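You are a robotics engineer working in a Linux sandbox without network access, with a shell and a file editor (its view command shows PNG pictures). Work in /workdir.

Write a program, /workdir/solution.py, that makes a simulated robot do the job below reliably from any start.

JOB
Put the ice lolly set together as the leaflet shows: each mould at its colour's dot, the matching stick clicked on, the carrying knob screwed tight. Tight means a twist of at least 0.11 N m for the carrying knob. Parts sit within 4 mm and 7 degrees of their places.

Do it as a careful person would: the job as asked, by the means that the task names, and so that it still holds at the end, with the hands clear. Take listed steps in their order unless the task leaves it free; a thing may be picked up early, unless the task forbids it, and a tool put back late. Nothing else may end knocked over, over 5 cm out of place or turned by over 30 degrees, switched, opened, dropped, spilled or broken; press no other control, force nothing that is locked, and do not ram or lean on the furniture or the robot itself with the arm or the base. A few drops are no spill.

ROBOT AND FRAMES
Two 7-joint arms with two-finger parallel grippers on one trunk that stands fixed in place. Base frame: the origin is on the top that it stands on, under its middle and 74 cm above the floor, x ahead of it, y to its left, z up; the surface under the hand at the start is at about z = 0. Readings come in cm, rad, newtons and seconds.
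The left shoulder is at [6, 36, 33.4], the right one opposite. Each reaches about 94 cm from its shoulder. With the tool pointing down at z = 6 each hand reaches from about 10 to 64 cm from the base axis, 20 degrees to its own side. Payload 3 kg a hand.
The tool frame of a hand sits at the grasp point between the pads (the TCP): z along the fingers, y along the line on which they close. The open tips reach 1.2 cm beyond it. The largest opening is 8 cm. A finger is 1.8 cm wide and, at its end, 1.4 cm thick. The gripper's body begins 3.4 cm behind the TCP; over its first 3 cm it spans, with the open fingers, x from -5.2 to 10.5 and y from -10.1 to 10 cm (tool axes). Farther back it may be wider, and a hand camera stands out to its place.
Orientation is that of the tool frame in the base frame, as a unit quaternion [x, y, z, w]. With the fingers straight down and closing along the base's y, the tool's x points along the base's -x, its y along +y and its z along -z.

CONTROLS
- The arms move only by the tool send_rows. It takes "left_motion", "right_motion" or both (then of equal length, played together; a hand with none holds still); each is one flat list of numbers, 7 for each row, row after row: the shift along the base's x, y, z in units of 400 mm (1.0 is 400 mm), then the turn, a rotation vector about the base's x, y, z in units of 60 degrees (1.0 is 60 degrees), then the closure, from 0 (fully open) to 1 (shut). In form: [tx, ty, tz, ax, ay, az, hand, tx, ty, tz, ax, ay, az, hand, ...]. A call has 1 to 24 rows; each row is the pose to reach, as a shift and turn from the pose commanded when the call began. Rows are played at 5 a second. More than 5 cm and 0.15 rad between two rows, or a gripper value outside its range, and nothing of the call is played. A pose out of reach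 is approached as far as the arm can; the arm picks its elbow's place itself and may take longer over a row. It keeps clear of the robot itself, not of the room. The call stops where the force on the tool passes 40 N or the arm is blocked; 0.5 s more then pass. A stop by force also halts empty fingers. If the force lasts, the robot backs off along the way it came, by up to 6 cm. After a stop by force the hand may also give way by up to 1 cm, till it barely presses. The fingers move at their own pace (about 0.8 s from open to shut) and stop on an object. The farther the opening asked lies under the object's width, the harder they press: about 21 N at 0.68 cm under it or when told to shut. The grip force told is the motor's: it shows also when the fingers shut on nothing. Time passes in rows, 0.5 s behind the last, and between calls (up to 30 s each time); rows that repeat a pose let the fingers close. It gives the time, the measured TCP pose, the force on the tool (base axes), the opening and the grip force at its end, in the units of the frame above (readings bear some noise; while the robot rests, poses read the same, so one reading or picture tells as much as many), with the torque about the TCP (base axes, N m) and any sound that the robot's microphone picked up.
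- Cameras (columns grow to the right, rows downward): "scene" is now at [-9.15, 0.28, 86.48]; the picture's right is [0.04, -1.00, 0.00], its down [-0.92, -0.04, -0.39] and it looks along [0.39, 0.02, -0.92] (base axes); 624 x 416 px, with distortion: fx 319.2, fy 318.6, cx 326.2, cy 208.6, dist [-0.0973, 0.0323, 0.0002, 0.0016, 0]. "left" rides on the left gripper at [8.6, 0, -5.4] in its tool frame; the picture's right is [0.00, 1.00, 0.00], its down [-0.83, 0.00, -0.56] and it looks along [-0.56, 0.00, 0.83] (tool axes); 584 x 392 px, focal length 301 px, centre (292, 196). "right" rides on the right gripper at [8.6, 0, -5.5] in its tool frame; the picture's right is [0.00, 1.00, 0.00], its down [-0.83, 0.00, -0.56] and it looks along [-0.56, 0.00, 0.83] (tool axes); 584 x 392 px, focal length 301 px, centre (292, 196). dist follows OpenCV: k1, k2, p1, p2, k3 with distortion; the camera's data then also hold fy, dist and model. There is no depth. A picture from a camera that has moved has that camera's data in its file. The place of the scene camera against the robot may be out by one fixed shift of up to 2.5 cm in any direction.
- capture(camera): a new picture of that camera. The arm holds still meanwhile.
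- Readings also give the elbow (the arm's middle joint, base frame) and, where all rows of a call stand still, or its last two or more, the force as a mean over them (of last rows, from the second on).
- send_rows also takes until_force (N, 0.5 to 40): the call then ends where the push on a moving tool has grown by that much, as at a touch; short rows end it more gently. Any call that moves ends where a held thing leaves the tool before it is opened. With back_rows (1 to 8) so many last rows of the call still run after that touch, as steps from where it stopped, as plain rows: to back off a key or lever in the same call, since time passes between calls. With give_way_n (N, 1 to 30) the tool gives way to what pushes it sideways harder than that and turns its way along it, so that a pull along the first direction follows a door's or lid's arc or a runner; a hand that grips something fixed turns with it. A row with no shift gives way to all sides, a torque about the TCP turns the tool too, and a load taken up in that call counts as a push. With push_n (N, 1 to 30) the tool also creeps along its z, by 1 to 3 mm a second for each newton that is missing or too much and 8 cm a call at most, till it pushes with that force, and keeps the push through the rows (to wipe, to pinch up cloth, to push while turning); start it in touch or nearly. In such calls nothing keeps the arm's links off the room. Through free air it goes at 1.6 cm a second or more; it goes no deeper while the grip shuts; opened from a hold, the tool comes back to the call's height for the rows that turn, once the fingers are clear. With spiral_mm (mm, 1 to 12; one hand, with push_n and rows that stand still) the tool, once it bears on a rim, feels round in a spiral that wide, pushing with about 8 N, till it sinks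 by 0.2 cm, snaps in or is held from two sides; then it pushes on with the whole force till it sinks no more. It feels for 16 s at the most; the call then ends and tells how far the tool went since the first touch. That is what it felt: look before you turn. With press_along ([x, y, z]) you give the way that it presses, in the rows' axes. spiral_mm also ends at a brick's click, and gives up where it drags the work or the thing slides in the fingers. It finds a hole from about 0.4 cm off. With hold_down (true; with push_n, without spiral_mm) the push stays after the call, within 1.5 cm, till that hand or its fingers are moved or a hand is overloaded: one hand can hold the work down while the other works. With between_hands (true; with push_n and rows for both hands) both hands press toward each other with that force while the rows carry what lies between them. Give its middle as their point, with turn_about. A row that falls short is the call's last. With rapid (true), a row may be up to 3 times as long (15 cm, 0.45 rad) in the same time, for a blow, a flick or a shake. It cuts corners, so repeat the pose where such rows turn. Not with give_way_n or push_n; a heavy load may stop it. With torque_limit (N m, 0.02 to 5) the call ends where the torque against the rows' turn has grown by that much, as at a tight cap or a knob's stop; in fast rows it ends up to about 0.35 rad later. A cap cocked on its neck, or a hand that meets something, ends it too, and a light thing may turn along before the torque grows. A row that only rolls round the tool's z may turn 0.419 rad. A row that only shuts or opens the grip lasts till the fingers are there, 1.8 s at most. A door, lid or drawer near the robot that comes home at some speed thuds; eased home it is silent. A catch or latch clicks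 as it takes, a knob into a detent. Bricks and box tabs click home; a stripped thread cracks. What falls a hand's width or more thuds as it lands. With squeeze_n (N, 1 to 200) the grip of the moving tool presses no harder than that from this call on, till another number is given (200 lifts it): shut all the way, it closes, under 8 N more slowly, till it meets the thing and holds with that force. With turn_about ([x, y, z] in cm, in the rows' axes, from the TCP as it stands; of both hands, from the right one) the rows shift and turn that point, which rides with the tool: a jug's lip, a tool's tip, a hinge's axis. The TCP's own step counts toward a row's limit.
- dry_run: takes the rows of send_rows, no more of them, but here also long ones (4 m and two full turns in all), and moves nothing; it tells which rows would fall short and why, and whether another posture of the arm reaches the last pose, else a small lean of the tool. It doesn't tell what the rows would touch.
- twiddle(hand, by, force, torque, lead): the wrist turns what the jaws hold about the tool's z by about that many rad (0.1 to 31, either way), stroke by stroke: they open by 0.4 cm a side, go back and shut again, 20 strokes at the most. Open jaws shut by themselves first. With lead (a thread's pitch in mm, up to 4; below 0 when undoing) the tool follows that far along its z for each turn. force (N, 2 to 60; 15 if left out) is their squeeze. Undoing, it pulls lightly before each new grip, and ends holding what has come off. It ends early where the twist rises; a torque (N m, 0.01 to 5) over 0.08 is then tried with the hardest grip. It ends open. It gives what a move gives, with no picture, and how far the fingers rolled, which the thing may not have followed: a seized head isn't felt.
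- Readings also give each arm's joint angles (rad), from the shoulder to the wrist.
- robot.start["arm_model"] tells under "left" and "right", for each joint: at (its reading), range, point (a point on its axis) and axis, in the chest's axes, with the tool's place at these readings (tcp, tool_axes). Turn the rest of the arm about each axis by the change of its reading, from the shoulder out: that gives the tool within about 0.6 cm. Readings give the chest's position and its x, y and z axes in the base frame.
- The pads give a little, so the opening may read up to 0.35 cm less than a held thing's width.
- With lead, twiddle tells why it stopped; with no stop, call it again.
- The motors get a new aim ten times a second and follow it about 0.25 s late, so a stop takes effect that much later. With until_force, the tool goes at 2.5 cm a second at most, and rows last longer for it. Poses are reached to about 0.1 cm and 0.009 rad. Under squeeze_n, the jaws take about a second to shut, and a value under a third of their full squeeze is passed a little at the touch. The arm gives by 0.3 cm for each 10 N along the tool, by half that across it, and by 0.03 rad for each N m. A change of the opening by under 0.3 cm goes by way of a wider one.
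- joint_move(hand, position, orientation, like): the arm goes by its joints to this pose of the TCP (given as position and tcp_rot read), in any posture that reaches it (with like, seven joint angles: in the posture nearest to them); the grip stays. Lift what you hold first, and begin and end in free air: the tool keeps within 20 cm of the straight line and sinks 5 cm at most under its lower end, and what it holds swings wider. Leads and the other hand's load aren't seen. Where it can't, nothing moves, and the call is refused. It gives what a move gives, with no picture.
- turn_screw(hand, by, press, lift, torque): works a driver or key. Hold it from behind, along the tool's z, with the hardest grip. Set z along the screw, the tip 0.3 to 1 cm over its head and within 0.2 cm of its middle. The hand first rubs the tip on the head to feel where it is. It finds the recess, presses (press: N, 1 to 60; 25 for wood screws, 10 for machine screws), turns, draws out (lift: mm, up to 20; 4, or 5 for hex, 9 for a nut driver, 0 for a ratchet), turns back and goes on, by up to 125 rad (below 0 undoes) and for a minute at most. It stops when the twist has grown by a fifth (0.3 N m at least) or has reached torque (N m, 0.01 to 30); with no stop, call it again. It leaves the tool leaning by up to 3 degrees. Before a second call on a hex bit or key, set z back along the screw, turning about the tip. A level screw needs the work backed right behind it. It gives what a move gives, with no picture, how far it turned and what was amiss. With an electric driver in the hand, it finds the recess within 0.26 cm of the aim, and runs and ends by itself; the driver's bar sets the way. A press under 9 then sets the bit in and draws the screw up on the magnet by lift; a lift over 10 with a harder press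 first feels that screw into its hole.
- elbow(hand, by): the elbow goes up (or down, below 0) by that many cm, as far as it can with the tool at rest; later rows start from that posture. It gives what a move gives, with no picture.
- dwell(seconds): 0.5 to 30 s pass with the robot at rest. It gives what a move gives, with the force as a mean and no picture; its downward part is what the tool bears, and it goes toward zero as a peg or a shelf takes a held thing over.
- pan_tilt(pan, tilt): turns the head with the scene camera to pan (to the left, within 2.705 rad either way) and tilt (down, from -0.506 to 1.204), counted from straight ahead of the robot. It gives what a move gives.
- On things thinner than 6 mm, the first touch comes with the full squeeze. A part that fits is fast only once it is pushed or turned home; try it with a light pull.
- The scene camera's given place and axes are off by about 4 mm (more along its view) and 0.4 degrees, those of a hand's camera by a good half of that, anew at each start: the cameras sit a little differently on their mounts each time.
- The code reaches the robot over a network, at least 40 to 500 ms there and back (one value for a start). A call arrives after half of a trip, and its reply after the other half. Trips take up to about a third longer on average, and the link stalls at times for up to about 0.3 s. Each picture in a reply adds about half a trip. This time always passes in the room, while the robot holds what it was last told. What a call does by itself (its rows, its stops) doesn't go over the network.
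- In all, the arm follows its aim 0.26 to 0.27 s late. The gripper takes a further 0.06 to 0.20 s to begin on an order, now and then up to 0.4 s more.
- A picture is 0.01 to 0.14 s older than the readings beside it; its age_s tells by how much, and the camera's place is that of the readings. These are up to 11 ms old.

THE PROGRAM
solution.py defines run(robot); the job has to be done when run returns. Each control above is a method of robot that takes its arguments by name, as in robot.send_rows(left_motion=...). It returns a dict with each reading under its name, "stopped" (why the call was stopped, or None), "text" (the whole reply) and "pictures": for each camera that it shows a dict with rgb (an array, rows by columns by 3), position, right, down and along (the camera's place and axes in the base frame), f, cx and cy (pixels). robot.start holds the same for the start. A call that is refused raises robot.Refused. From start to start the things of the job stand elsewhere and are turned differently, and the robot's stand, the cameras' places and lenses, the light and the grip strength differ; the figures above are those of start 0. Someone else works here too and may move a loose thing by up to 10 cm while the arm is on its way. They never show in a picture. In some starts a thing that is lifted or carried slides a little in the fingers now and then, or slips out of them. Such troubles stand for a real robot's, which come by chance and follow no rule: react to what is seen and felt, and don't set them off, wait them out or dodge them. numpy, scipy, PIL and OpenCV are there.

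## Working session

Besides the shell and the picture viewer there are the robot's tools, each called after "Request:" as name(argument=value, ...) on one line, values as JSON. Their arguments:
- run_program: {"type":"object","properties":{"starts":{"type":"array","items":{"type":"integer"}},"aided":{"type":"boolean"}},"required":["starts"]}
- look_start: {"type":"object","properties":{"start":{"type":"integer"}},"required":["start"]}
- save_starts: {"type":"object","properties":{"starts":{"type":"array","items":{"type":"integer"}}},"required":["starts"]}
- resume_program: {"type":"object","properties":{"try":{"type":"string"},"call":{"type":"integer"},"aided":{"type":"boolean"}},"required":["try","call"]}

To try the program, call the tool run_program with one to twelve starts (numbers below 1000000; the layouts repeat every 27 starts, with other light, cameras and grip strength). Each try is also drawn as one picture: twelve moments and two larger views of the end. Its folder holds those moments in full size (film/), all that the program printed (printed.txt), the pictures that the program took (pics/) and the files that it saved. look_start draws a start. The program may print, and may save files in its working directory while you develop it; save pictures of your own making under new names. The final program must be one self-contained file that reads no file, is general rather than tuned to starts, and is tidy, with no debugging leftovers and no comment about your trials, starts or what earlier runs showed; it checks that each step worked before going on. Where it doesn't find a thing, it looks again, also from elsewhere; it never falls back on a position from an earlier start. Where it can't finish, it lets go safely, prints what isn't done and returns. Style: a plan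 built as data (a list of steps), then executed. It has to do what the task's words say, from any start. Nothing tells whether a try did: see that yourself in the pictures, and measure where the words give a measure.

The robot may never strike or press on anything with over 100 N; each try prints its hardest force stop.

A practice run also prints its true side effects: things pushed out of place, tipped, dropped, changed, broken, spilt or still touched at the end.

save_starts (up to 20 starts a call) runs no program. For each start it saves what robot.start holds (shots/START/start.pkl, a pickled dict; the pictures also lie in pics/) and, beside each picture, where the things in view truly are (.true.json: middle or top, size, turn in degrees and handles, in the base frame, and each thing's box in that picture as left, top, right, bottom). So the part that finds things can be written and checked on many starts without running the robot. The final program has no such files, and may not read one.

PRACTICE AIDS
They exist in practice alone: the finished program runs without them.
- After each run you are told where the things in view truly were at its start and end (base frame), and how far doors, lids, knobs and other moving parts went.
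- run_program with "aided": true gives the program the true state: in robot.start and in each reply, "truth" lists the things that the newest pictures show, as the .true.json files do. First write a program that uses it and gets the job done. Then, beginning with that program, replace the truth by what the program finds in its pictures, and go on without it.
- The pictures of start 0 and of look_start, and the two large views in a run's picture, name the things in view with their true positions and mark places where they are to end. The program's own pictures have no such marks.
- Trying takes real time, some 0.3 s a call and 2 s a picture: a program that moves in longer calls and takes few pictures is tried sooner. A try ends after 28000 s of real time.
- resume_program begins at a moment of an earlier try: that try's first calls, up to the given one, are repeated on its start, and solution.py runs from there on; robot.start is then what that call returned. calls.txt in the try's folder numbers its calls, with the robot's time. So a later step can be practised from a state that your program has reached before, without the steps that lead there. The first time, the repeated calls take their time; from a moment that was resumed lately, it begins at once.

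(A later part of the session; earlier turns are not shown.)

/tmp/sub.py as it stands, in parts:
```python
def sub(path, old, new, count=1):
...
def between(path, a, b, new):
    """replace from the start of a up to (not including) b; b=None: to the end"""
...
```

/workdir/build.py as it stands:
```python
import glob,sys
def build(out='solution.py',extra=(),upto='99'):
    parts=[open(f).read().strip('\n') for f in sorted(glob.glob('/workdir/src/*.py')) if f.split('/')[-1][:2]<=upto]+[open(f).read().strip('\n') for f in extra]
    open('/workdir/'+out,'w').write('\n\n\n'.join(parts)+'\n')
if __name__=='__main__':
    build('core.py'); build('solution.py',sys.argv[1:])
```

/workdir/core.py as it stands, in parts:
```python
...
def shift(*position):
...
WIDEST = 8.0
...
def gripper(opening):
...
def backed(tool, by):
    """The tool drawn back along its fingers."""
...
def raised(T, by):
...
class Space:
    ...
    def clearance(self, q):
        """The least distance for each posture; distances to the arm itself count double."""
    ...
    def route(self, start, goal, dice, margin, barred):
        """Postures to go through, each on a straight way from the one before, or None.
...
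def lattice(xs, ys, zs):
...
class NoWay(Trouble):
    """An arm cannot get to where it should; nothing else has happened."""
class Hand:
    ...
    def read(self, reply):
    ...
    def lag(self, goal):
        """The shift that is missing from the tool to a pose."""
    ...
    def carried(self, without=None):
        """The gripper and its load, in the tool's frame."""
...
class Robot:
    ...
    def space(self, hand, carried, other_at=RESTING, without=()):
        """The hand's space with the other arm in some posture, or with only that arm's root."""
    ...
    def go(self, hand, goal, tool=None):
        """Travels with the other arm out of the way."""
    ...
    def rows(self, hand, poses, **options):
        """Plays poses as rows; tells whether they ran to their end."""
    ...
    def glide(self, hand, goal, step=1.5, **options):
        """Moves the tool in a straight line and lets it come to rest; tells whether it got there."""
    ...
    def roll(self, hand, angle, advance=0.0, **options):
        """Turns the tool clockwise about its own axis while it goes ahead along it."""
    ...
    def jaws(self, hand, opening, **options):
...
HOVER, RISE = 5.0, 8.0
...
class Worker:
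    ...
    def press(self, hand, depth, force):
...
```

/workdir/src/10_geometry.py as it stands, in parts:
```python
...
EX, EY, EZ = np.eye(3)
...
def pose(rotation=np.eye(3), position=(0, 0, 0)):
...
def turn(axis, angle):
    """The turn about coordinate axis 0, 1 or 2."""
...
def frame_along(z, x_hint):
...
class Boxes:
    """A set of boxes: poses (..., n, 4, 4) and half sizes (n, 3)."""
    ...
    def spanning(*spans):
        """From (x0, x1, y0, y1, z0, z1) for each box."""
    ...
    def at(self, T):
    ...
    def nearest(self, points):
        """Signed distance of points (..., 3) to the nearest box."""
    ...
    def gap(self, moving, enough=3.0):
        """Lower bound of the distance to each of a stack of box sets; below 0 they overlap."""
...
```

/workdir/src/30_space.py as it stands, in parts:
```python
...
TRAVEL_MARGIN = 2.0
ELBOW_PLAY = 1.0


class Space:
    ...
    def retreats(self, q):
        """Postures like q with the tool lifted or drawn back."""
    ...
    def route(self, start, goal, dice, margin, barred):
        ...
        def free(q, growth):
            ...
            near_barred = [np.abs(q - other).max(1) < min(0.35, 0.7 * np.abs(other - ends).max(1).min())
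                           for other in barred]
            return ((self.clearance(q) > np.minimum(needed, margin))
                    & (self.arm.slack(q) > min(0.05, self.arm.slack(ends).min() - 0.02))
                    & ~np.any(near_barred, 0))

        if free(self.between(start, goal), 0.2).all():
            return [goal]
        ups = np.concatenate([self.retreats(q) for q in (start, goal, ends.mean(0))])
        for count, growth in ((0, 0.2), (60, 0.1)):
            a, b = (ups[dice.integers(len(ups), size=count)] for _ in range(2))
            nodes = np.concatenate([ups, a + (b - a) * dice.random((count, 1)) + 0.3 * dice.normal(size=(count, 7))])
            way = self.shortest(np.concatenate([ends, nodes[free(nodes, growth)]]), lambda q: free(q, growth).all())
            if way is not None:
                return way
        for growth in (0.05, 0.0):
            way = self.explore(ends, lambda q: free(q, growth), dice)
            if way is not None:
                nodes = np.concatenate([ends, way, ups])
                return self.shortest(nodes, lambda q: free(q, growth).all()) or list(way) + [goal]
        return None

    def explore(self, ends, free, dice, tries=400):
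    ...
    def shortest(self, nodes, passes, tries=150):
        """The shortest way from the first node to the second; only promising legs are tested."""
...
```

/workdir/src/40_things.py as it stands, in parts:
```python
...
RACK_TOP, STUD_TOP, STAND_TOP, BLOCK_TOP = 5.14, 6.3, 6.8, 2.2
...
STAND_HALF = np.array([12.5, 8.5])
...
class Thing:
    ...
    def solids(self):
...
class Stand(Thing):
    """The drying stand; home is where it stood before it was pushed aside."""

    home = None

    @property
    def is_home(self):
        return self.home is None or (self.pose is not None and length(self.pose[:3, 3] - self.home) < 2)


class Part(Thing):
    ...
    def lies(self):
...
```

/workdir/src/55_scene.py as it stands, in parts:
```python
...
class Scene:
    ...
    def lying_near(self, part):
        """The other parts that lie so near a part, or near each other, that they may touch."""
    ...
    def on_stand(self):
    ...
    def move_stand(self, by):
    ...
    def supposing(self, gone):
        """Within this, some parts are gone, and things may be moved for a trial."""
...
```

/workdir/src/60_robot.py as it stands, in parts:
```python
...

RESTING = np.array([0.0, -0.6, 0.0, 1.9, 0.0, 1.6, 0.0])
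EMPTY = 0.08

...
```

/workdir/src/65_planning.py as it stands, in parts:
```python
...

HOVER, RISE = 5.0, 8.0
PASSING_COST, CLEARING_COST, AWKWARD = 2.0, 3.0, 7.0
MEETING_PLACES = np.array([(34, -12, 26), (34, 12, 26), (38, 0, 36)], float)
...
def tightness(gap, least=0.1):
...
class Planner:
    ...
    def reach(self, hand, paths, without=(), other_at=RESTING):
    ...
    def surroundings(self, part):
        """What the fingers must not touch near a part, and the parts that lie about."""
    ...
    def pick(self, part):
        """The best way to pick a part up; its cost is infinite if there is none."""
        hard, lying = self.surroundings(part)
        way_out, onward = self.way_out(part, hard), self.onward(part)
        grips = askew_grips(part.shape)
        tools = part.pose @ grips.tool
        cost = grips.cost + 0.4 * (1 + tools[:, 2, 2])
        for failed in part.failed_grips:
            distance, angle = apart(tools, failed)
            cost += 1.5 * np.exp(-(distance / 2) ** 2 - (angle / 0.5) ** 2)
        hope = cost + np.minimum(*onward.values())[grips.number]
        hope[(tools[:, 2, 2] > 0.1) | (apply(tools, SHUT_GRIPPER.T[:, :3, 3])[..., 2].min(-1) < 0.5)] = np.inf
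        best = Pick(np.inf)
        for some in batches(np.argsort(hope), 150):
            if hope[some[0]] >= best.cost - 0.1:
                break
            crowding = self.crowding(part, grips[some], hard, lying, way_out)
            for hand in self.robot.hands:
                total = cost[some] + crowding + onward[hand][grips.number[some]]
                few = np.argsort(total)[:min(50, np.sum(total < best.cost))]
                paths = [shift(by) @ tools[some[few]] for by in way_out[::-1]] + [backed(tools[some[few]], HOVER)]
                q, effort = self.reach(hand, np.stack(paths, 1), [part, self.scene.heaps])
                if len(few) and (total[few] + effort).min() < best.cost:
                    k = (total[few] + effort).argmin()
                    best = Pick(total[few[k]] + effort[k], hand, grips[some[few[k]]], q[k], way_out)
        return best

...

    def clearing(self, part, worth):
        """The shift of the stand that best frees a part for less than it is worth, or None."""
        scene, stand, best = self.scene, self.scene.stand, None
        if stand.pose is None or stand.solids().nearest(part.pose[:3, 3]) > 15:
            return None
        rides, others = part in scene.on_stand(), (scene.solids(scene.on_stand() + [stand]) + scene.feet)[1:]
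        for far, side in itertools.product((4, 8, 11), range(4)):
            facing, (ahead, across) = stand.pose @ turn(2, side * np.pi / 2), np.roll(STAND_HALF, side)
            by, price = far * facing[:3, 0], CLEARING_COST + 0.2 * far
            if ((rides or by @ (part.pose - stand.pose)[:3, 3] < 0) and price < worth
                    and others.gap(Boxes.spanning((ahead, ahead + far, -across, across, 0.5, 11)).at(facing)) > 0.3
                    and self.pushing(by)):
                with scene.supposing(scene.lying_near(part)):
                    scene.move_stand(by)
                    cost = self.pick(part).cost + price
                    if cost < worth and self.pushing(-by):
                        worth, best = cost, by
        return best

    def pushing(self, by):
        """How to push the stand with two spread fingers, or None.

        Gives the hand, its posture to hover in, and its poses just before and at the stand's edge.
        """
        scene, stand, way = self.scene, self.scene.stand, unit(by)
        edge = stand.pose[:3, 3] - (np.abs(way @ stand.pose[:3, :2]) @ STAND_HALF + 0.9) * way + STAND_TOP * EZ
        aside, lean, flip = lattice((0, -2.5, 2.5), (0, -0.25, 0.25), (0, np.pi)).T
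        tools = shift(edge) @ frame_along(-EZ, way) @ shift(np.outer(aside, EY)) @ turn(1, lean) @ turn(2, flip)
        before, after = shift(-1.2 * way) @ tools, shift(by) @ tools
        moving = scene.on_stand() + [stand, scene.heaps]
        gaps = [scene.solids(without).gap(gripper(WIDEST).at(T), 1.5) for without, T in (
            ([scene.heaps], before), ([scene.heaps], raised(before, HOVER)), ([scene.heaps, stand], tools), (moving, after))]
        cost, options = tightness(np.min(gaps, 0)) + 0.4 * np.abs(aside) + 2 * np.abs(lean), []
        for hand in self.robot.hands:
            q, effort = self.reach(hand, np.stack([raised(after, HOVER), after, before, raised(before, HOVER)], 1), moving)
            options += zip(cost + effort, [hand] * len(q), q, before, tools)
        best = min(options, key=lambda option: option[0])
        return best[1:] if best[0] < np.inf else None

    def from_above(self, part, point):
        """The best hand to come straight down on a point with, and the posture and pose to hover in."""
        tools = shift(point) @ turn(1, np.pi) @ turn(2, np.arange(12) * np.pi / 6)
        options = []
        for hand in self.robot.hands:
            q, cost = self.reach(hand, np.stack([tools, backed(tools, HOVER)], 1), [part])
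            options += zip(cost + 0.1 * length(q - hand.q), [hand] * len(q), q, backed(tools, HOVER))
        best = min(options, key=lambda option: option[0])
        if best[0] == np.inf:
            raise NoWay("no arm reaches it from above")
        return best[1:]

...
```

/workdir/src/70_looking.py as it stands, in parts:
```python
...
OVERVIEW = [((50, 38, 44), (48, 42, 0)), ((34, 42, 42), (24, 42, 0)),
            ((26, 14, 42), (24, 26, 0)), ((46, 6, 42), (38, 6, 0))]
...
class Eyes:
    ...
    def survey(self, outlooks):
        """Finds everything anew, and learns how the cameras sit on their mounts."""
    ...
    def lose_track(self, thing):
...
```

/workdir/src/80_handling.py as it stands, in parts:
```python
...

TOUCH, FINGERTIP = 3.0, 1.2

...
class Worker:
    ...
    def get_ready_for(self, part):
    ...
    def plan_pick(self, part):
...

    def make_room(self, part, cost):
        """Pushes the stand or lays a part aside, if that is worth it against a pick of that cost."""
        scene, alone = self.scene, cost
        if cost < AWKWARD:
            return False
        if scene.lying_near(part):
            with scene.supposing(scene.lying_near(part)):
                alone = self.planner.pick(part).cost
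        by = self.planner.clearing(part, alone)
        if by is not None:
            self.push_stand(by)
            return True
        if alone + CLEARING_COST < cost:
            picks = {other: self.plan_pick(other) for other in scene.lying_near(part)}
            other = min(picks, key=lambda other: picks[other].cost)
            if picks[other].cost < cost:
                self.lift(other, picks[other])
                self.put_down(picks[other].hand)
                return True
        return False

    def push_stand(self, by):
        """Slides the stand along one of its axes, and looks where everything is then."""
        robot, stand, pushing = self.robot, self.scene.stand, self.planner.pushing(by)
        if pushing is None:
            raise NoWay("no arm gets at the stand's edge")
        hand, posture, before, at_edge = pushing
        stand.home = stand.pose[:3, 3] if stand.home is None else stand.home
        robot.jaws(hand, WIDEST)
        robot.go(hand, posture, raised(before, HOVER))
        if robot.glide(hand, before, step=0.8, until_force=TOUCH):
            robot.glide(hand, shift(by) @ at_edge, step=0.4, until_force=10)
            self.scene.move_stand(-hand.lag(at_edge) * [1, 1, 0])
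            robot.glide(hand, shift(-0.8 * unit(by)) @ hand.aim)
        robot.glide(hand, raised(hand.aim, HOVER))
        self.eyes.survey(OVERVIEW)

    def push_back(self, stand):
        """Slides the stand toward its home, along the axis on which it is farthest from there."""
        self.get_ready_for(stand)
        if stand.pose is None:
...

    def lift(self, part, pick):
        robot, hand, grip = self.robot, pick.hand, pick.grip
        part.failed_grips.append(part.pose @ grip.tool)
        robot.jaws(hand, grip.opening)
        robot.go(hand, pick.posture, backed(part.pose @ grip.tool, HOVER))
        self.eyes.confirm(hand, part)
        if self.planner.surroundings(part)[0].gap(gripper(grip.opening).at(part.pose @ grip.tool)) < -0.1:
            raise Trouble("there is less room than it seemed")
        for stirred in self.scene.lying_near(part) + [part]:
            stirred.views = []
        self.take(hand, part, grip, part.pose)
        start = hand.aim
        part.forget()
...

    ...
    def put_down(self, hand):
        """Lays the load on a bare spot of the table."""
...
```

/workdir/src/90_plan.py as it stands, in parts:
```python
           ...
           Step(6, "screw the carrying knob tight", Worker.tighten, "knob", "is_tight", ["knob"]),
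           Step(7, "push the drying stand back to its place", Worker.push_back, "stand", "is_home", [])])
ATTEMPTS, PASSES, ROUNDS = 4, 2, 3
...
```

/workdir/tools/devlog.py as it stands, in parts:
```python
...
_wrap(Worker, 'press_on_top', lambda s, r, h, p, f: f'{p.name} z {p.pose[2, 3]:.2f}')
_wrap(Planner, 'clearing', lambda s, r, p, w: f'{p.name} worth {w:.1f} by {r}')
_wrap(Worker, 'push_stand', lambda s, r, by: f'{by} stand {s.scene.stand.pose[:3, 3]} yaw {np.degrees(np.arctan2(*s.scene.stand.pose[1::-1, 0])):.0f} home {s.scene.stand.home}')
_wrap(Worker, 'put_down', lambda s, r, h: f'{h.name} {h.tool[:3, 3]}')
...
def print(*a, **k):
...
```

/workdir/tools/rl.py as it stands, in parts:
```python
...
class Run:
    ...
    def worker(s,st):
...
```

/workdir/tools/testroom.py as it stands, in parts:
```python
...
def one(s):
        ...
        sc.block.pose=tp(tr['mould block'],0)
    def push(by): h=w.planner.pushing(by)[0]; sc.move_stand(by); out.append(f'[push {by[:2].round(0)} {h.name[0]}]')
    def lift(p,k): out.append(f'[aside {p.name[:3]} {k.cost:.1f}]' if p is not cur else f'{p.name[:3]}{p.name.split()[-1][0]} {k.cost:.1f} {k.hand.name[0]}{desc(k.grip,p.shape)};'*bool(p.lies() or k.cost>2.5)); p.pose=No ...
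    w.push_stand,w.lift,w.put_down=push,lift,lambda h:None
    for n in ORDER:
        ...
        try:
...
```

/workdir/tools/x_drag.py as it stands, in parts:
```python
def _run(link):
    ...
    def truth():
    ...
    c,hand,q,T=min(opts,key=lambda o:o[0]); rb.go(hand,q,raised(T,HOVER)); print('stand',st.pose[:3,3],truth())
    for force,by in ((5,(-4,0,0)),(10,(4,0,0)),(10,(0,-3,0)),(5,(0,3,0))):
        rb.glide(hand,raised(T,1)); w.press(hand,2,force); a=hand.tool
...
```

Request:
run_program(starts=[20,1], aided=true)

```text
start 20: the program ran to its end; ended at 119 s after 58 calls; force stops 0; side effects: none; picture: runs/023_start20/film.png
truly, at the start (base frame, cm): lolly rack middle [24.8, 5.0, 3.2], turned 14.0 degrees; red lolly mould middle [29.5, 28.5, 4.5], turned -90.0 degrees; orange lolly mould middle [36.6, 42.9, 4.0], turned -102.0 degrees; yellow lolly mould middle [29.5, 20.7, 4.5], turned -90.0 degrees; green lolly mould middle [37.0, 20.7, 4.5], turned -90.0 degrees; blue lolly mould middle [29.5, 36.3, 4.5], turned -90.0 degrees; purple lolly mould middle [37.0, 28.5, 4.5], turned -90.0 degrees; red lolly stick middle [46.1, -39.0, 2.2], turned -84.0 degrees; orange lolly stick middle [27.9, -33.5, 5.9], turned -92.0 degrees; yellow lolly stick middle [42.1, -20.9, 1.9], turned 129.0 degrees; green lolly stick middle [28.3, -17.9, 5.9], turned -92.0 degrees; blue lolly stick middle [42.4, 11.0, 1.9], turned 171.0 degrees; purple lolly stick middle [28.1, -25.7, 5.9], turned -92.0 degrees; carrying knob middle [14.2, 24.9, 5.2], turned 107.0 degrees; lolly leaflet middle [54.8, 3.4, 13.3], turned -90.0 degrees; drying stand middle [32.1, -25.8, 3.4], turned -92.0 degrees
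truly, at the end (base frame, cm): lolly rack middle [24.8, 5.0, 3.2], turned 14.0 degrees; red lolly mould middle [29.5, 28.5, 4.5], turned -90.0 degrees; yellow lolly mould middle [29.5, 20.7, 4.5], turned -90.0 degrees; blue lolly mould middle [29.5, 36.3, 4.5], turned -90.0 degrees; orange lolly stick middle [25.9, -33.8, 5.9], turned -90.0 degrees; yellow lolly stick middle [42.1, -20.9, 1.9], turned 129.0 degrees; green lolly stick middle [26.1, -17.9, 5.9], turned -91.0 degrees; blue lolly stick middle [42.4, 11.0, 1.9], turned 171.0 degrees; purple lolly stick middle [26.1, -25.9, 5.9], turned -91.0 degrees; carrying knob middle [14.2, 24.9, 5.2], turned 107.0 degrees; drying stand middle [30.1, -25.9, 3.4], turned -91.0 degrees; orange t-shirt middle [56.7, -40.3, 3.5]; lolly leaflet middle [54.8, 3.4, 13.3], turned -90.0 degrees
truly, parts that move: second window sash turns from 0 (shut) to 80 (open) degrees: 0 at the start, 0 to 0 on the way, 0 at the end
stand [ 32.11 -25.79  -0.  ] ([32.1, -25.8, 3.4], -92.0)
5 (-4, 0, 0) True [-4.04 -0.08  0.  ] [0.7, 0.0, -0.2]
    ([29.9, -25.9, 3.4], -91.0)
10 (4, 0, 0) True [3.98 0.12 0.06] [0.8, -0.3, -0.5]
    ([30.0, -26.1, 3.4], -91.0)
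10 (0, -3, 0) True [-0.07 -2.99 -0.02] [-0.3, 1.5, 3.4]
    ([30.1, -26.7, 3.4], -91.0)
5 (0, 3, 0) True [-0.08  2.96  0.02] [0.5, -1.0, 2.0]
    ([30.1, -25.9, 3.4], -91.0)
calls 58 pics 17 cpu 50

start 1: the program ran to its end; ended at 129 s after 59 calls; force stops 0; side effects: none; picture: runs/023_start1/film.png
truly, at the start (base frame, cm): lolly rack middle [18.6, 1.8, 3.2], turned 45.0 degrees; red lolly mould middle [34.8, 29.6, 4.5], turned -89.0 degrees; orange lolly mould middle [42.1, 37.6, 4.5], turned -89.0 degrees; yellow lolly mould middle [35.0, 21.8, 4.5], turned -89.0 degrees; green lolly mould middle [42.5, 22.0, 4.5], turned -89.0 degrees; blue lolly mould middle [34.6, 37.4, 4.5], turned -89.0 degrees; purple lolly mould middle [42.3, 29.8, 4.5], turned -89.0 degrees; red lolly stick middle [53.6, -31.6, 3.0], turned 31.0 degrees; orange lolly stick middle [17.8, -43.9, 3.0], turned 180.0 degrees; yellow lolly stick middle [63.6, -29.5, 3.0], turned 174.0 degrees; green lolly stick middle [30.5, -18.7, 5.9], turned -90.0 degrees; blue lolly stick middle [38.5, -18.7, 5.9], turned -90.0 degrees; purple lolly stick middle [30.5, -26.5, 5.9], turned -90.0 degrees; carrying knob middle [20.5, 25.3, 5.2], turned 97.0 degrees; lolly leaflet middle [60.8, 0.3, 13.3], turned -89.0 degrees; orange t-shirt middle [61.8, -40.3, 3.6]
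truly, at the end (base frame, cm): lolly rack middle [18.6, 1.8, 3.2], turned 45.0 degrees; red lolly stick middle [53.6, -31.6, 3.0], turned 31.0 degrees; orange lolly stick middle [17.8, -43.9, 3.0], turned 180.0 degrees; yellow lolly stick middle [63.6, -29.5, 3.0], turned 174.0 degrees; green lolly stick middle [28.2, -18.8, 5.9], turned -86.0 degrees; blue lolly stick middle [36.4, -18.3, 5.9], turned -86.0 degrees; purple lolly stick middle [28.9, -26.8, 5.9], turned -86.0 degrees; carrying knob middle [20.5, 25.3, 5.2], turned 97.0 degrees; drying stand middle [32.9, -26.5, 3.4], turned -86.0 degrees; orange t-shirt middle [61.8, -40.3, 3.6]; lolly leaflet middle [60.8, 0.3, 13.3], turned -89.0 degrees
truly, parts that move: second window sash turns from 0 (shut) to 80 (open) degrees: 0 at the start, 0 to 0 on the way, 0 at the end
stand [ 34.51 -26.48  -0.  ] ([34.5, -26.5, 3.4], -90.0)
5 (-4, 0, 0) True [-4.01  0.14  0.02] [-0.1, 0.0, -0.2]
    ([32.7, -26.3, 3.4], -86.0)
10 (4, 0, 0) True [3.94 0.13 0.01] [0.3, -0.6, 0.0]
    ([32.8, -26.4, 3.4], -86.0)
10 (0, -3, 0) True [-0.05 -3.    0.01] [-0.3, 0.4, -0.6]
    ([32.9, -26.5, 3.4], -86.0)
5 (0, 3, 0) True [ 0.02  3.08 -0.02] [-1.3, 0.8, 0.2]
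    ([32.9, -26.5, 3.4], -86.0)
calls 59 pics 17 cpu 43
```

```bash
cd /workdir; python3 - <<'E'
s=open('tools/x_drag.py').read()
i=s.index("    for force,by")
s=s[:i]+'''    for force,by in ((6,(-4,0,0)),(12,(4,0,0)),(12,(0,-3,0)),(6,(0,3,0))):
        rb.glide(hand,raised(T,1)); w.press(hand,2,3); a=hand.tool
        rb.rows(hand,[hand.aim]*5+list(shift(np.outer(np.linspace(0,1,13),by))@hand.aim),push_n=force); print(force,by,rb.stopped,(hand.tool-a)[:3,3],_S['last'][hand.name+'_wrist_force'])
        hand.aim=hand.tool; rb.glide(hand,raised(hand.aim,HOVER)); T=shift(by)@T; print('   ',truth(),(hand.tool-hand.aim)[:3,3])
'''
open('tools/x_drag.py','w').write(s)
E
./py build.py tools/devlog.py tools/x_drag.py
```

```text
(no output)
```

Request:
run_program(starts=[17], aided=true)

```text
start 17: the program ran to its end; ended at 131 s after 59 calls; force stops 0; side effects: none; picture: runs/024_start17/film.png
truly, at the start (base frame, cm): lolly rack middle [26.9, -6.4, 3.2], turned -5.0 degrees; red lolly mould middle [29.5, 23.5, 4.5], turned -90.0 degrees; orange lolly mould middle [40.4, 38.0, 4.0], turned -1.0 degrees; yellow lolly mould middle [29.5, 15.7, 4.5], turned -90.0 degrees; green lolly mould middle [37.0, 15.7, 4.5], turned -90.0 degrees; blue lolly mould middle [29.5, 31.3, 4.5], turned -90.0 degrees; purple lolly mould middle [37.0, 23.5, 4.5], turned -90.0 degrees; red lolly stick middle [38.0, -63.5, 3.8], turned 100.0 degrees; orange lolly stick middle [25.5, -61.4, 3.0], turned -81.0 degrees; yellow lolly stick middle [33.7, -33.9, 5.9], turned -91.0 degrees; green lolly stick middle [25.8, -26.0, 5.9], turned -91.0 degrees; blue lolly stick middle [39.5, -36.8, 1.9], turned 81.0 degrees; purple lolly stick middle [25.7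, -33.8, 5.9], turned -91.0 degrees; carrying knob middle [14.9, 18.9, 5.2], turned 142.0 degrees; drying stand middle [29.7, -33.9, 3.4], turned -91.0 degrees; orange t-shirt middle [56.8, -45.3, 3.6]
truly, at the end (base frame, cm): lolly rack middle [26.9, -6.4, 3.2], turned -5.0 degrees; red lolly mould middle [29.5, 23.5, 4.5], turned -90.0 degrees; yellow lolly mould middle [29.5, 15.7, 4.5], turned -90.0 degrees; blue lolly mould middle [29.5, 31.3, 4.5], turned -90.0 degrees; red lolly stick middle [38.0, -63.5, 3.8], turned 100.0 degrees; orange lolly stick middle [25.5, -61.4, 3.0], turned -81.0 degrees; yellow lolly stick middle [33.8, -34.5, 5.9], turned -90.0 degrees; green lolly stick middle [25.7, -26.7, 5.9], turned -90.0 degrees; purple lolly stick middle [25.8, -34.5, 5.9], turned -90.0 degrees; carrying knob middle [14.9, 18.9, 5.2], turned 142.0 degrees; drying stand middle [29.8, -34.5, 3.4], turned -90.0 degrees; orange t-shirt middle [56.8, -45.3, 3.6]
truly, parts that move: second window handle turns from 0 (shut) to 90 (open) degrees: 0 at the start, 0 to 0 on the way, 0 at the end; second window sash turns from 0 (shut) to 80 (open) degrees: 0 at the start, 0 to 0 on the way, 0 at the end
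stand [ 29.7  -33.87  -0.  ] ([29.7, -33.9, 3.4], -91.0)
6 (-4, 0, 0)  [-3.88  0.02 -0.01] [3.2, -1.5, 5.7]
    ([25.9, -33.8, 3.4], -90.0) [-0.24 -0.02 -0.32]
12 (4, 0, 0)  [ 3.76 -0.25  0.  ] [-3.6, 0.0, 10.7]
    ([29.7, -34.0, 3.4], -89.0) [ 0.09  0.26 -0.7 ]
12 (0, -3, 0)  [ 0.1  -3.07 -0.01] [-1.1, 3.7, 11.9]
    ([29.8, -36.6, 3.4], -89.0) [-0.19  0.12 -0.8 ]
6 (0, 3, 0)  [ 0.03  2.8  -0.01] [-0.2, -2.3, 4.3]
    ([29.8, -34.5, 3.4], -90.0) [ 0.01  0.11 -0.33]
calls 59 pics 17 cpu 47
```

```bash
cd /workdir
cat > /tmp/e3.py <<'E'
from sub import *
G,S,P,H,L='src/10_geometry.py','src/55_scene.py','src/65_planning.py','src/80_handling.py','src/70_looking.py'
between(P,'    def clearing(self','    def from_above','''    def clearing(self, part, worth):
        """The shift of the stand that best frees a part for less than that is worth, or None.

        With it come the parts that lie in the stand's way.
        """
        scene, stand, best = self.scene, self.scene.stand, (None, [])
        if stand.pose is None or stand.solids().nearest(part.pose[:3, 3]) > 15:
            return best
        lying = [other for other in scene.parts.values() if other.lies() and other is not part]
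        fixed = (scene.solids(scene.on_stand() + lying + [stand]) + scene.feet)[1:]
        for far, side in itertools.product((4, 8, 11), range(4)):
            facing, (ahead, across) = stand.pose @ turn(2, side * np.pi / 2), np.roll(STAND_HALF, side)
            by, path = far * facing[:3, 0], Boxes.spanning((ahead, ahead + far, -across, across, 0.5, 11)).at(facing)
            in_the_way = [other for other in lying if other.solids().gap(path) < 0.3]
            price = CLEARING_COST + 0.2 * far + PASSING_COST * len(in_the_way)
            helps = part in scene.on_stand() or by @ (part.pose - stand.pose)[:3, 3] < 0
            if helps and price < worth and fixed.gap(path) > 0.3 and self.sliding(by):
                with scene.supposing(scene.lying_near(part) + in_the_way):
                    scene.move_stand(by)
                    cost = self.pick(part).cost + price
                if cost < worth:
                    worth, best = cost, (by, in_the_way)
        return best

    def sliding(self, by):
        """The best hand to slide the stand with, its posture to hover in and its pose on the stand; or None."""
        scene, stand = self.scene, self.scene.stand
        lean, flip, _ = lattice((0, -0.2, 0.2, -0.4, 0.4), (0, np.pi), [0]).T
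        tips = shift(stand.pose[:3, 3] + STAND_TOP * EZ) @ frame_along(-EZ, stand.pose[:3, 1])
        tools, options = backed(tips @ turn(1, lean) @ turn(2, flip), FINGERTIP), []
        gaps = [scene.solids(without + [stand]).gap(gripper(WIDEST).at(T), 1.5)
                for without, T in (([], tools), (scene.on_stand(), shift(by) @ tools))]
        paths = np.stack([raised(shift(by) @ tools, HOVER), shift(by) @ tools, tools, raised(tools, HOVER)], 1)
        for hand in self.robot.hands:
            q, effort = self.reach(hand, paths, scene.on_stand())
            options += zip(tightness(np.minimum(*gaps)) + 2 * np.abs(lean) + effort, [hand] * len(q), q, tools)
        best = min(options, key=lambda option: option[0])
        return best[1:] if best[0] < np.inf else None

''')
sub(P,'''        hard, lying = self.surroundings(part)
        way_out, onward = self.way_out(part, hard), self.onward(part)
''','''        hard, lying = self.surroundings(part)
        way_out, onward = self.way_out(part, hard), self.onward(part)
        best = self.pick_along(part, way_out, hard, lying, onward)
        if best.cost == np.inf and part.lies():
            return self.pick_along(part, way_out[:-1], hard, lying, onward)
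        return best

    def pick_along(self, part, way_out, hard, lying, onward):
''')
sub(P,'HOVER, RISE = 5.0, 8.0\n','HOVER, RISE, FINGERTIP = 5.0, 8.0, 1.2\n')
sub(H,'TOUCH, FINGERTIP = 3.0, 1.2','TOUCH, SLIDING_PUSH = 3.0, 12.0')
between(H,'    def make_room(self','    def lift(self','''    def make_room(self, part, cost):
        """Slides the stand or lays a part aside, if that is worth it against a pick of that cost."""
        scene, alone = self.scene, cost
        if cost < AWKWARD:
            return False
        if scene.lying_near(part):
            with scene.supposing(scene.lying_near(part)):
                alone = self.planner.pick(part).cost
        by, in_the_way = self.planner.clearing(part, alone)
        if by is not None and not in_the_way:
            self.slide_stand(by)
            return True
        if by is None and alone + CLEARING_COST < cost:
            in_the_way = scene.lying_near(part)
        picks = {other: self.plan_pick(other) for other in in_the_way}
        other = min(picks, key=lambda other: picks[other].cost, default=None)
        if other is None or picks[other].cost >= cost:
            return False
        self.lift(other, picks[other])
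        self.put_down(picks[other].hand)
        return True

    def slide_stand(self, by):
        """Slides the stand under two spread fingertips, and looks where everything is then."""
        robot, stand, sliding = self.robot, self.scene.stand, self.planner.sliding(by)
        if sliding is None:
            raise NoWay("no arm gets at the stand")
        hand, posture, tool = sliding
        stand.home = stand.pose[:3, 3] if stand.home is None else stand.home
        robot.jaws(hand, WIDEST)
        robot.go(hand, posture, raised(tool, HOVER))
        if robot.glide(hand, raised(tool, 1), until_force=TOUCH):
            self.press(hand, 2, TOUCH)
            shares = np.concatenate([np.zeros(4), np.linspace(0, 1, 18), np.ones(2)])
            robot.rows(hand, shift(np.outer(shares, by)) @ hand.aim, push_n=SLIDING_PUSH)
            self.scene.move_stand(-hand.lag(tool) * [1, 1, 0])
        robot.glide(hand, raised(hand.aim, HOVER))
        self.eyes.survey(OVERVIEW)

    def slide_back(self, stand):
        self.get_ready_for(stand)
        if stand.pose is None:
            raise self.eyes.lose_track(stand)
        self.slide_stand(stand.home - stand.pose[:3, 3])

''')
sub('src/90_plan.py','"push the drying stand back to its place", Worker.push_back','"slide the drying stand back to its place", Worker.slide_back')
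sub('src/40_things.py','before it was pushed aside','before it was slid aside')
sub('tools/devlog.py',"'push_stand'","'slide_stand'")
sub('tools/devlog.py',"by {r}')","by {r[0]} {[o.name for o in r[1]]}')")
sub('tools/testroom.py','w.planner.pushing(by)','w.planner.sliding(by)'); sub('tools/testroom.py','w.push_stand','w.slide_stand')
E
./py /tmp/e3.py && ./py build.py tools/devlog.py && ./py tools/testroom.py 1 11 17 19 20 8 3 23; cat > /tmp/routes.py <<'E'
from rl import *
from multiprocessing import Pool
def one(name):
    R=Run(name); out=[]
    for n,r,start,goal,margin,barred,side,st in R.L.get('routes',[]):
        w=R.worker(st); h=w.robot.hands[side=='right']; sp=w.robot.space(h,h.carried(),w.robot.other(h).q); t=time.process_time()
        way=sp.route(start,goal,np.random.default_rng(0),margin,barred)
        mc=None if way is None else np.concatenate([sp.clearance(sp.between(a,b)) for a,b in zip([start]+way,way)])
        out.append(f"{n}:{r and len(r)}->{way and len(way)}({time.process_time()-t:.0f}s"+(f" {(mc<1.5).sum()}/{len(mc)})" if way else ')'))
    return name+' '+' '.join(out)
for o in Pool(2).imap(one,[f.split('/')[-2] for f in sorted(glob.glob(f'/workdir/runs/{sys.argv[1]}_*/log.pkl'))]): print(o,flush=True)
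E
./py /tmp/routes.py 022
```

```text
1 (61s) redm 4.4 rz4.0w2.5p30s0.5; grem 2.6 rz4.0w2.5p30s0.5; yels 11.4 rz0.8w1.0p90s0.9k30; oras 6.0 rz-1.5w0.3p60s0.9k15; reds 4.8 rz-3.4w0.3p120k15;
11 (85s) purm 2.8 lz3.6w4.5p15; blum 2.9 rz3.6w4.5p0; [aside gre 4.8] [push [-8. -0.] l] yels 3.5 lz-3.4w1.2p90; [aside red 3.5] oras 5.1 rz3.7w1.2p45s0.5k30;
17 (32s) oras 4.6 rz-2.0w0.3p90s0.5; reds 5.5 rz-1.8w0.3p75s0.9k15; [push [-4.  0.] l] blus 2.5 rz-2.0w1.2p90;
19 (56s) blum 2.8 rz4.1w2.5p0s0.5k30; [push [ 8. -0.] l] [aside gre 2.2] [aside pur 6.9] oras 10.5 lz1.1w5.4p90s0.9k15;
20 (34s) [push [-8.  0.] l] yels 2.5 lz-3.4w1.2p90; oras 3.2 lz3.1w2.2p30; reds 5.7 rz-1.5w1.2p60s0.9; blus 7.4 rz-4.3w0.3p165s0.9k45;
8 (30s) oras 7.6 lz-3.8w0.3p150s0.5k45; reds 4.4 rz-2.0w0.3p75k15; blus 5.1 rz-2.0w1.2p75k15;
3 (44s) [push [8. 1.] l] oras 2.5 lz-2.0w1.2p120; reds 3.3 rz-3.4w1.2p90k15; gres 2.3 lz-2.0w1.2p120;
23 (34s) oras 3.8 rz-2.0w0.3p105k15; purs 5.4 lz-3.4w0.3p120k45; [push [4. 0.] l] gres 4.6 lz-2.0w0.3p105k15;
022_start10 
022_start12 
022_start16 219:3->3(3s 2/129) 221:21->11(15s 0/149)
022_start18 357:4->2(4s 0/52)
022_start20 223:3->2(2s 0/84)
022_start21 
022_start25 
022_start5 203:15->4(8s 0/81) 326:3->3(3s 0/53)
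022_start7 397:17->3(7s 0/68)
022_start8 6:2->2(0s 0/36) 194:3->4(3s 3/37) 260:3->3(2s 0/106) 273:3->3(2s 0/86) 325:None->None(26s) 325:None->None(26s) 325:None->None(28s) 325:4->3(2s 0/93) 370:4->4(6s 0/83) 632:3->3(6s 0/82) 636:14->3(3s 0/45) 659:8->7(4s 0/117) 720:None->None(19s) 720:None->None(15s) 720:None->None(17s) 765:4->2(3s 0/74) 804:14->3(1s 0/83) 827:3->3(2s 1/62)
```

```bash
cd /workdir; cat > /tmp/e4.py <<'E'
from sub import *
S='src/30_space.py'
sub(S,'''        ups = np.concatenate([self.retreats(q) for q in (start, goal, ends.mean(0))])
''','''        ups = np.concatenate([self.retreats(q) for q in (start, goal, ends.mean(0))]
                             + [np.where(np.arange(7) < joints, RESTING, ends) for joints in (4, 6)])
''')
sub(S,'''                nodes = np.concatenate([ends, way, ups])
                return self.shortest(nodes, lambda q: free(q, growth).all()) or list(way) + [goal]
        return None
''','''                way = self.straightened([start, *way, goal], lambda q: free(q, growth).all())
                return self.shortest(np.concatenate([ends, way, ups]), lambda q: free(q, growth).all()) or way
        return None

    def straightened(self, way, passes):
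        """A way without its start, and without the postures that can be skipped."""
        if len(way) == 1:
            return []
        k = next(k for k in range(len(way) - 1, 0, -1) if k == 1 or passes(self.between(way[0], way[k])))
        return [way[k]] + self.straightened(way[k:], passes)
''')
sub(S,'np.concatenate([ends, way, ups])','np.vstack([ends, *way[:-1], ups])')
sub(S,'ELBOW_PLAY = 1.0\n','ELBOW_PLAY = 1.0\nRESTING = np.array([0.0, -0.6, 0.0, 1.9, 0.0, 1.6, 0.0])\n')
sub('src/60_robot.py','RESTING = np.array([0.0, -0.6, 0.0, 1.9, 0.0, 1.6, 0.0])\n','')
E
./py /tmp/e4.py && ./py build.py tools/devlog.py && ./py /tmp/routes.py 022; ./py /tmp/mem.py | tail -5; export W=150; tools/ev.sh 022_start22 118 160 | grep -v "  pic" | cut -c1-130
```

```text
022_start10 
022_start12 
022_start16 219:3->3(3s 2/93) 221:21->4(14s 0/98)
022_start18 357:4->2(4s 0/52)
022_start20 223:3->2(2s 0/66)
022_start21 
022_start25 
022_start5 203:15->3(2s 0/112) 326:3->3(3s 0/69)
022_start7 397:17->3(5s 0/68)
022_start8 6:2->2(0s 0/37) 194:3->4(5s 3/43) 260:3->3(1s 0/102) 273:3->3(2s 0/86) 325:None->None(20s) 325:None->None(19s) 325:None->None(24s) 325:4->4(2s 0/102) 370:4->4(5s 0/83) 632:3->3(5s 0/82) 636:14->4(3s 0/48) 659:8->4(5s 0/88) 720:None->None(15s) 720:None->None(15s) 720:None->None(15s) 765:4->2(3s 0/74) 804:14->4(6s 0/70) 827:3->3(3s 1/62)
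parts cur 33 peak 75 rss 275 t 35.9
pick yellow mould cur 34 peak 73 rss 300 t 42.0
pick red stick cur 38 peak 81 rss 305 t 57.8
pick knob cur 43 peak 236 rss 485 t 71.2
[0.89, 0.85, 0.82, 0.89, 0.86, 0.9, 0.76, 0.86, 0.58, 0.86, 0.86, 0.87, 0.85]
[118 227s]    rows right [30.07 -1.77  8.04] o 2.52 F [0.0, -0.9, 1.5] Tz 0.03 uf5} row 18 (right: FORCE   
[119 228s]    rows right [30.07 -1.78  8.03] o 3.94 F [0.5, 0.1, 0.0] Tz 0.01     
[120 230s]    rows right [31.38 -1.52 12.67] o 3.94 F [-1.0, -0.3, 0.4] Tz 0.01     
[121 230s] sits_right purple mould True off [0. 0. 0.] ERR [-0.05  0.03 -0.  ] tilt 0/0 yaw 0 (0.1s)
[121 230s] pick blue mould right z4.1 w2.5 p15 s0.5 k30 q[ 0.75  1.26  0.86  1.14 -0.59  0.59 -1.79] out[ 0.   -0.01  0.25]  (1.0s
[122 232s]    rows right [31.37 -1.53 12.66] o 5.02 F [0.2, -0.5, 0.3] Tz 0.0     
[123 234s]    jm right [28.81 26.11 17.03] o 5.02 F [-0.1, -1.3, 0.0] Tz -0.02     
[124 237s]    jm right [26.83 45.2  11.98] o 5.02 F [0.2, -0.1, 0.6] Tz 0.0     
[125 237s] refit blue mould 1.0 moved [ 0.26 -0.21  0.17 -0.03 -0.01  0.01] ERR [ 0.12 -0.09  0.01] tilt 0/0 yaw -0 (0.1s)
[125 237s] confirm blue mould ERR [ 0.12 -0.09  0.01] tilt 0/0 yaw -0 (0.1s)
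[126 238s]    rows right [27.11 45.28 12.33] o 5.02 F [-0.1, 0.2, 0.1] Tz -0.02     
[127 241s]    rows right [25.97 47.52  7.97] o 5.02 F [-0.3, 0.1, 0.3] Tz -0.01 uf3.0}    
[128 243s]    rows right [26.02 47.59  8.21] o 2.71 F [0.7, -1.2, 2.4] Tz -0.01     
[129 244s]    rows right [26.03 47.6   8.22] o 2.71 F [0.1, 0.2, 0.2] Tz 0.0 uf10}    
[130 246s]    rows right [26.   47.53 11.99] o 2.71 F [0.4, 0.6, 0.5] Tz 0.01 uf10}    
[131 248s]    rows right [26.17 47.38 16.07] o 2.71 F [0.1, -0.5, -0.3] Tz 0.0 uf10}    
[132 248s] inspect blue mould 0.92 held [0.37 1.06 4.21] z[-0.19 -0.29 -0.94] ERR [-0.11 -0.   -0.11] tilt 12/12 yaw 1 (0.5s)
[133 251s]    jm right [28.74 41.65 26.29] o 2.7 F [0.3, 0.6, 0.0] Tz -0.06     
[134 255s]    jm right [24.19 -5.39 21.53] o 2.7 F [-0.1, -0.4, -1.3] Tz -0.01     
[135 256s]    jm right [22.8  -4.34 16.82] o 2.7 F [0.4, 0.1, -0.2] Tz -0.01     
[136 256s] inspect blue mould 0.89 held [0.37 1.06 4.23] z[-0.19 -0.29 -0.94] ERR [-0.12 -0.07 -0.02] tilt 0/1 yaw 0 (0.1s)
[136 256s] find_seat [22.5  -4.33  4.5 ] ERR [ 0.13 -0.01 -0.  ] tilt 0/0 yaw 0 (0.1s)
[137 257s]    rows right [22.96 -4.37 16.82] o 2.7 F [0.0, -1.6, 0.8] Tz 0.02     
[138 260s]    rows right [22.98 -4.34 13.94] o 2.7 F [0.4, 0.5, 0.0] Tz -0.01 uf4.5}    
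[139 262s]    rows right [23.05 -4.36 12.97] o 2.68 F [-1.2, -0.7, 0.6] Tz -0.02 uf2.5} row 9 (right: FORCE   
[140 263s]    rows right [23.05 -4.34 12.97] o 2.68 F [-0.8, -0.1, 1.0] Tz 0.01 uf5} row 2 (right: FORCE   
[141 264s]    rows right [23.07 -4.35 16.83] o 2.68 F [-0.3, -0.1, -0.1] Tz -0.01     
[141 264s] PRINT Trying to set the blue mould at its dot: it did not go into its seat.
[142 266s]    jm right [24.47 -5.43 21.52] o 2.68 F [-0.8, -0.4, -1.1] Tz 0.0     
[143 269s]    jm right [34.06 36.03 15.02] o 2.68 F [0.0, -0.2, -0.3] Tz -0.03     
[144 269s] inspect blue mould 0.88 held [0.33 1.03 4.23] z[-0.18 -0.27 -0.95] ERR [ 0.01 -0.09 -0.02] tilt 19/19 yaw -0 (0.5s)
[145 272s]    jm right [30.37 20.22 29.47] o 2.68 F [-0.1, -0.1, 0.3] Tz -0.04     
[146 274s]    jm right [22.98 -4.44 16.86] o 2.68 F [-0.6, 0.6, 0.7] Tz -0.01     
[147 274s] inspect blue mould 0.93 held [0.32 1.01 4.25] z[-0.18 -0.27 -0.95] ERR [-0.12 -0.08 -0.09] tilt 0/1 yaw 0 (0.2s)
[147 274s] find_seat [22.41 -4.34  4.5 ] ERR [ 0.05 -0.01 -0.  ] tilt 0/0 yaw 0 (0.1s)
[148 276s]    rows right [23.   -4.38 16.85] o 2.68 F [-0.2, -0.1, 0.1] Tz -0.01     
[149 278s]    rows right [22.91 -4.34 13.96] o 2.68 F [-0.1, -0.7, -0.5] Tz 0.02 uf4.5}    
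[150 281s]    rows right [22.95 -4.36 12.67] o 2.68 F [0.0, -0.1, 0.2] Tz 0.02 uf2.5}    
[151 285s]    rows right [22.95 -4.41  8.8 ] o 2.67 F [0.4, 0.3, 0.0] Tz 0.0 uf5} row 18 (right: FORCE   
[152 286s]    rows right [22.95 -4.4   8.8 ] o 5.09 F [0.3, -0.1, -0.8] Tz 0.03     
[153 288s]    rows right [24.08 -5.41 13.48] o 5.09 F [0.2, 0.5, 0.1] Tz -0.01     
[154 288s] sits_right blue mould True off [0. 0. 0.] ERR [ 0.01 -0.14 -0.  ] tilt 0/1 yaw 0 (0.1s)
[154 288s] pick green mould right z3.6 w2.5 p15 s0.0 k0 q[ 1.03  0.6   0.13  1.71 -0.18  1.09 -0.23] out[-0.   -0.    0.25]  (0.7s
[155 290s]    rows right [24.08 -5.41 13.47] o 3.88 F [0.0, 0.1, 0.7] Tz 0.02     
[156 292s]    jm right [25.66 10.93 16.96] o 3.88 F [-0.3, 0.9, -0.9] Tz 0.01     
[157 295s]    jm right [32.76 19.86 12.9 ] o 3.88 F [0.7, 0.7, -0.5] Tz 0.02     
[158 295s] refit green mould 0.04 moved [ 0.45 -0.18 -0.02 -0.    0.    0.02] ERR [ 2.12  0.82 -0.  ] tilt 0/0 yaw 10 (0.1s)
[158 295s] PRINT Trying to set the green mould at its dot: the green mould is not where it was.
[159 297s]    jm right [32.76 19.79 26.9 ] o 3.88 F [0.0, -1.1, 1.2] Tz 0.0     
[160 300s]    jm right [ 43.36 -35.91  64.35] o 3.88 F [0.5, -1.0, -0.5] Tz 0.0     
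```

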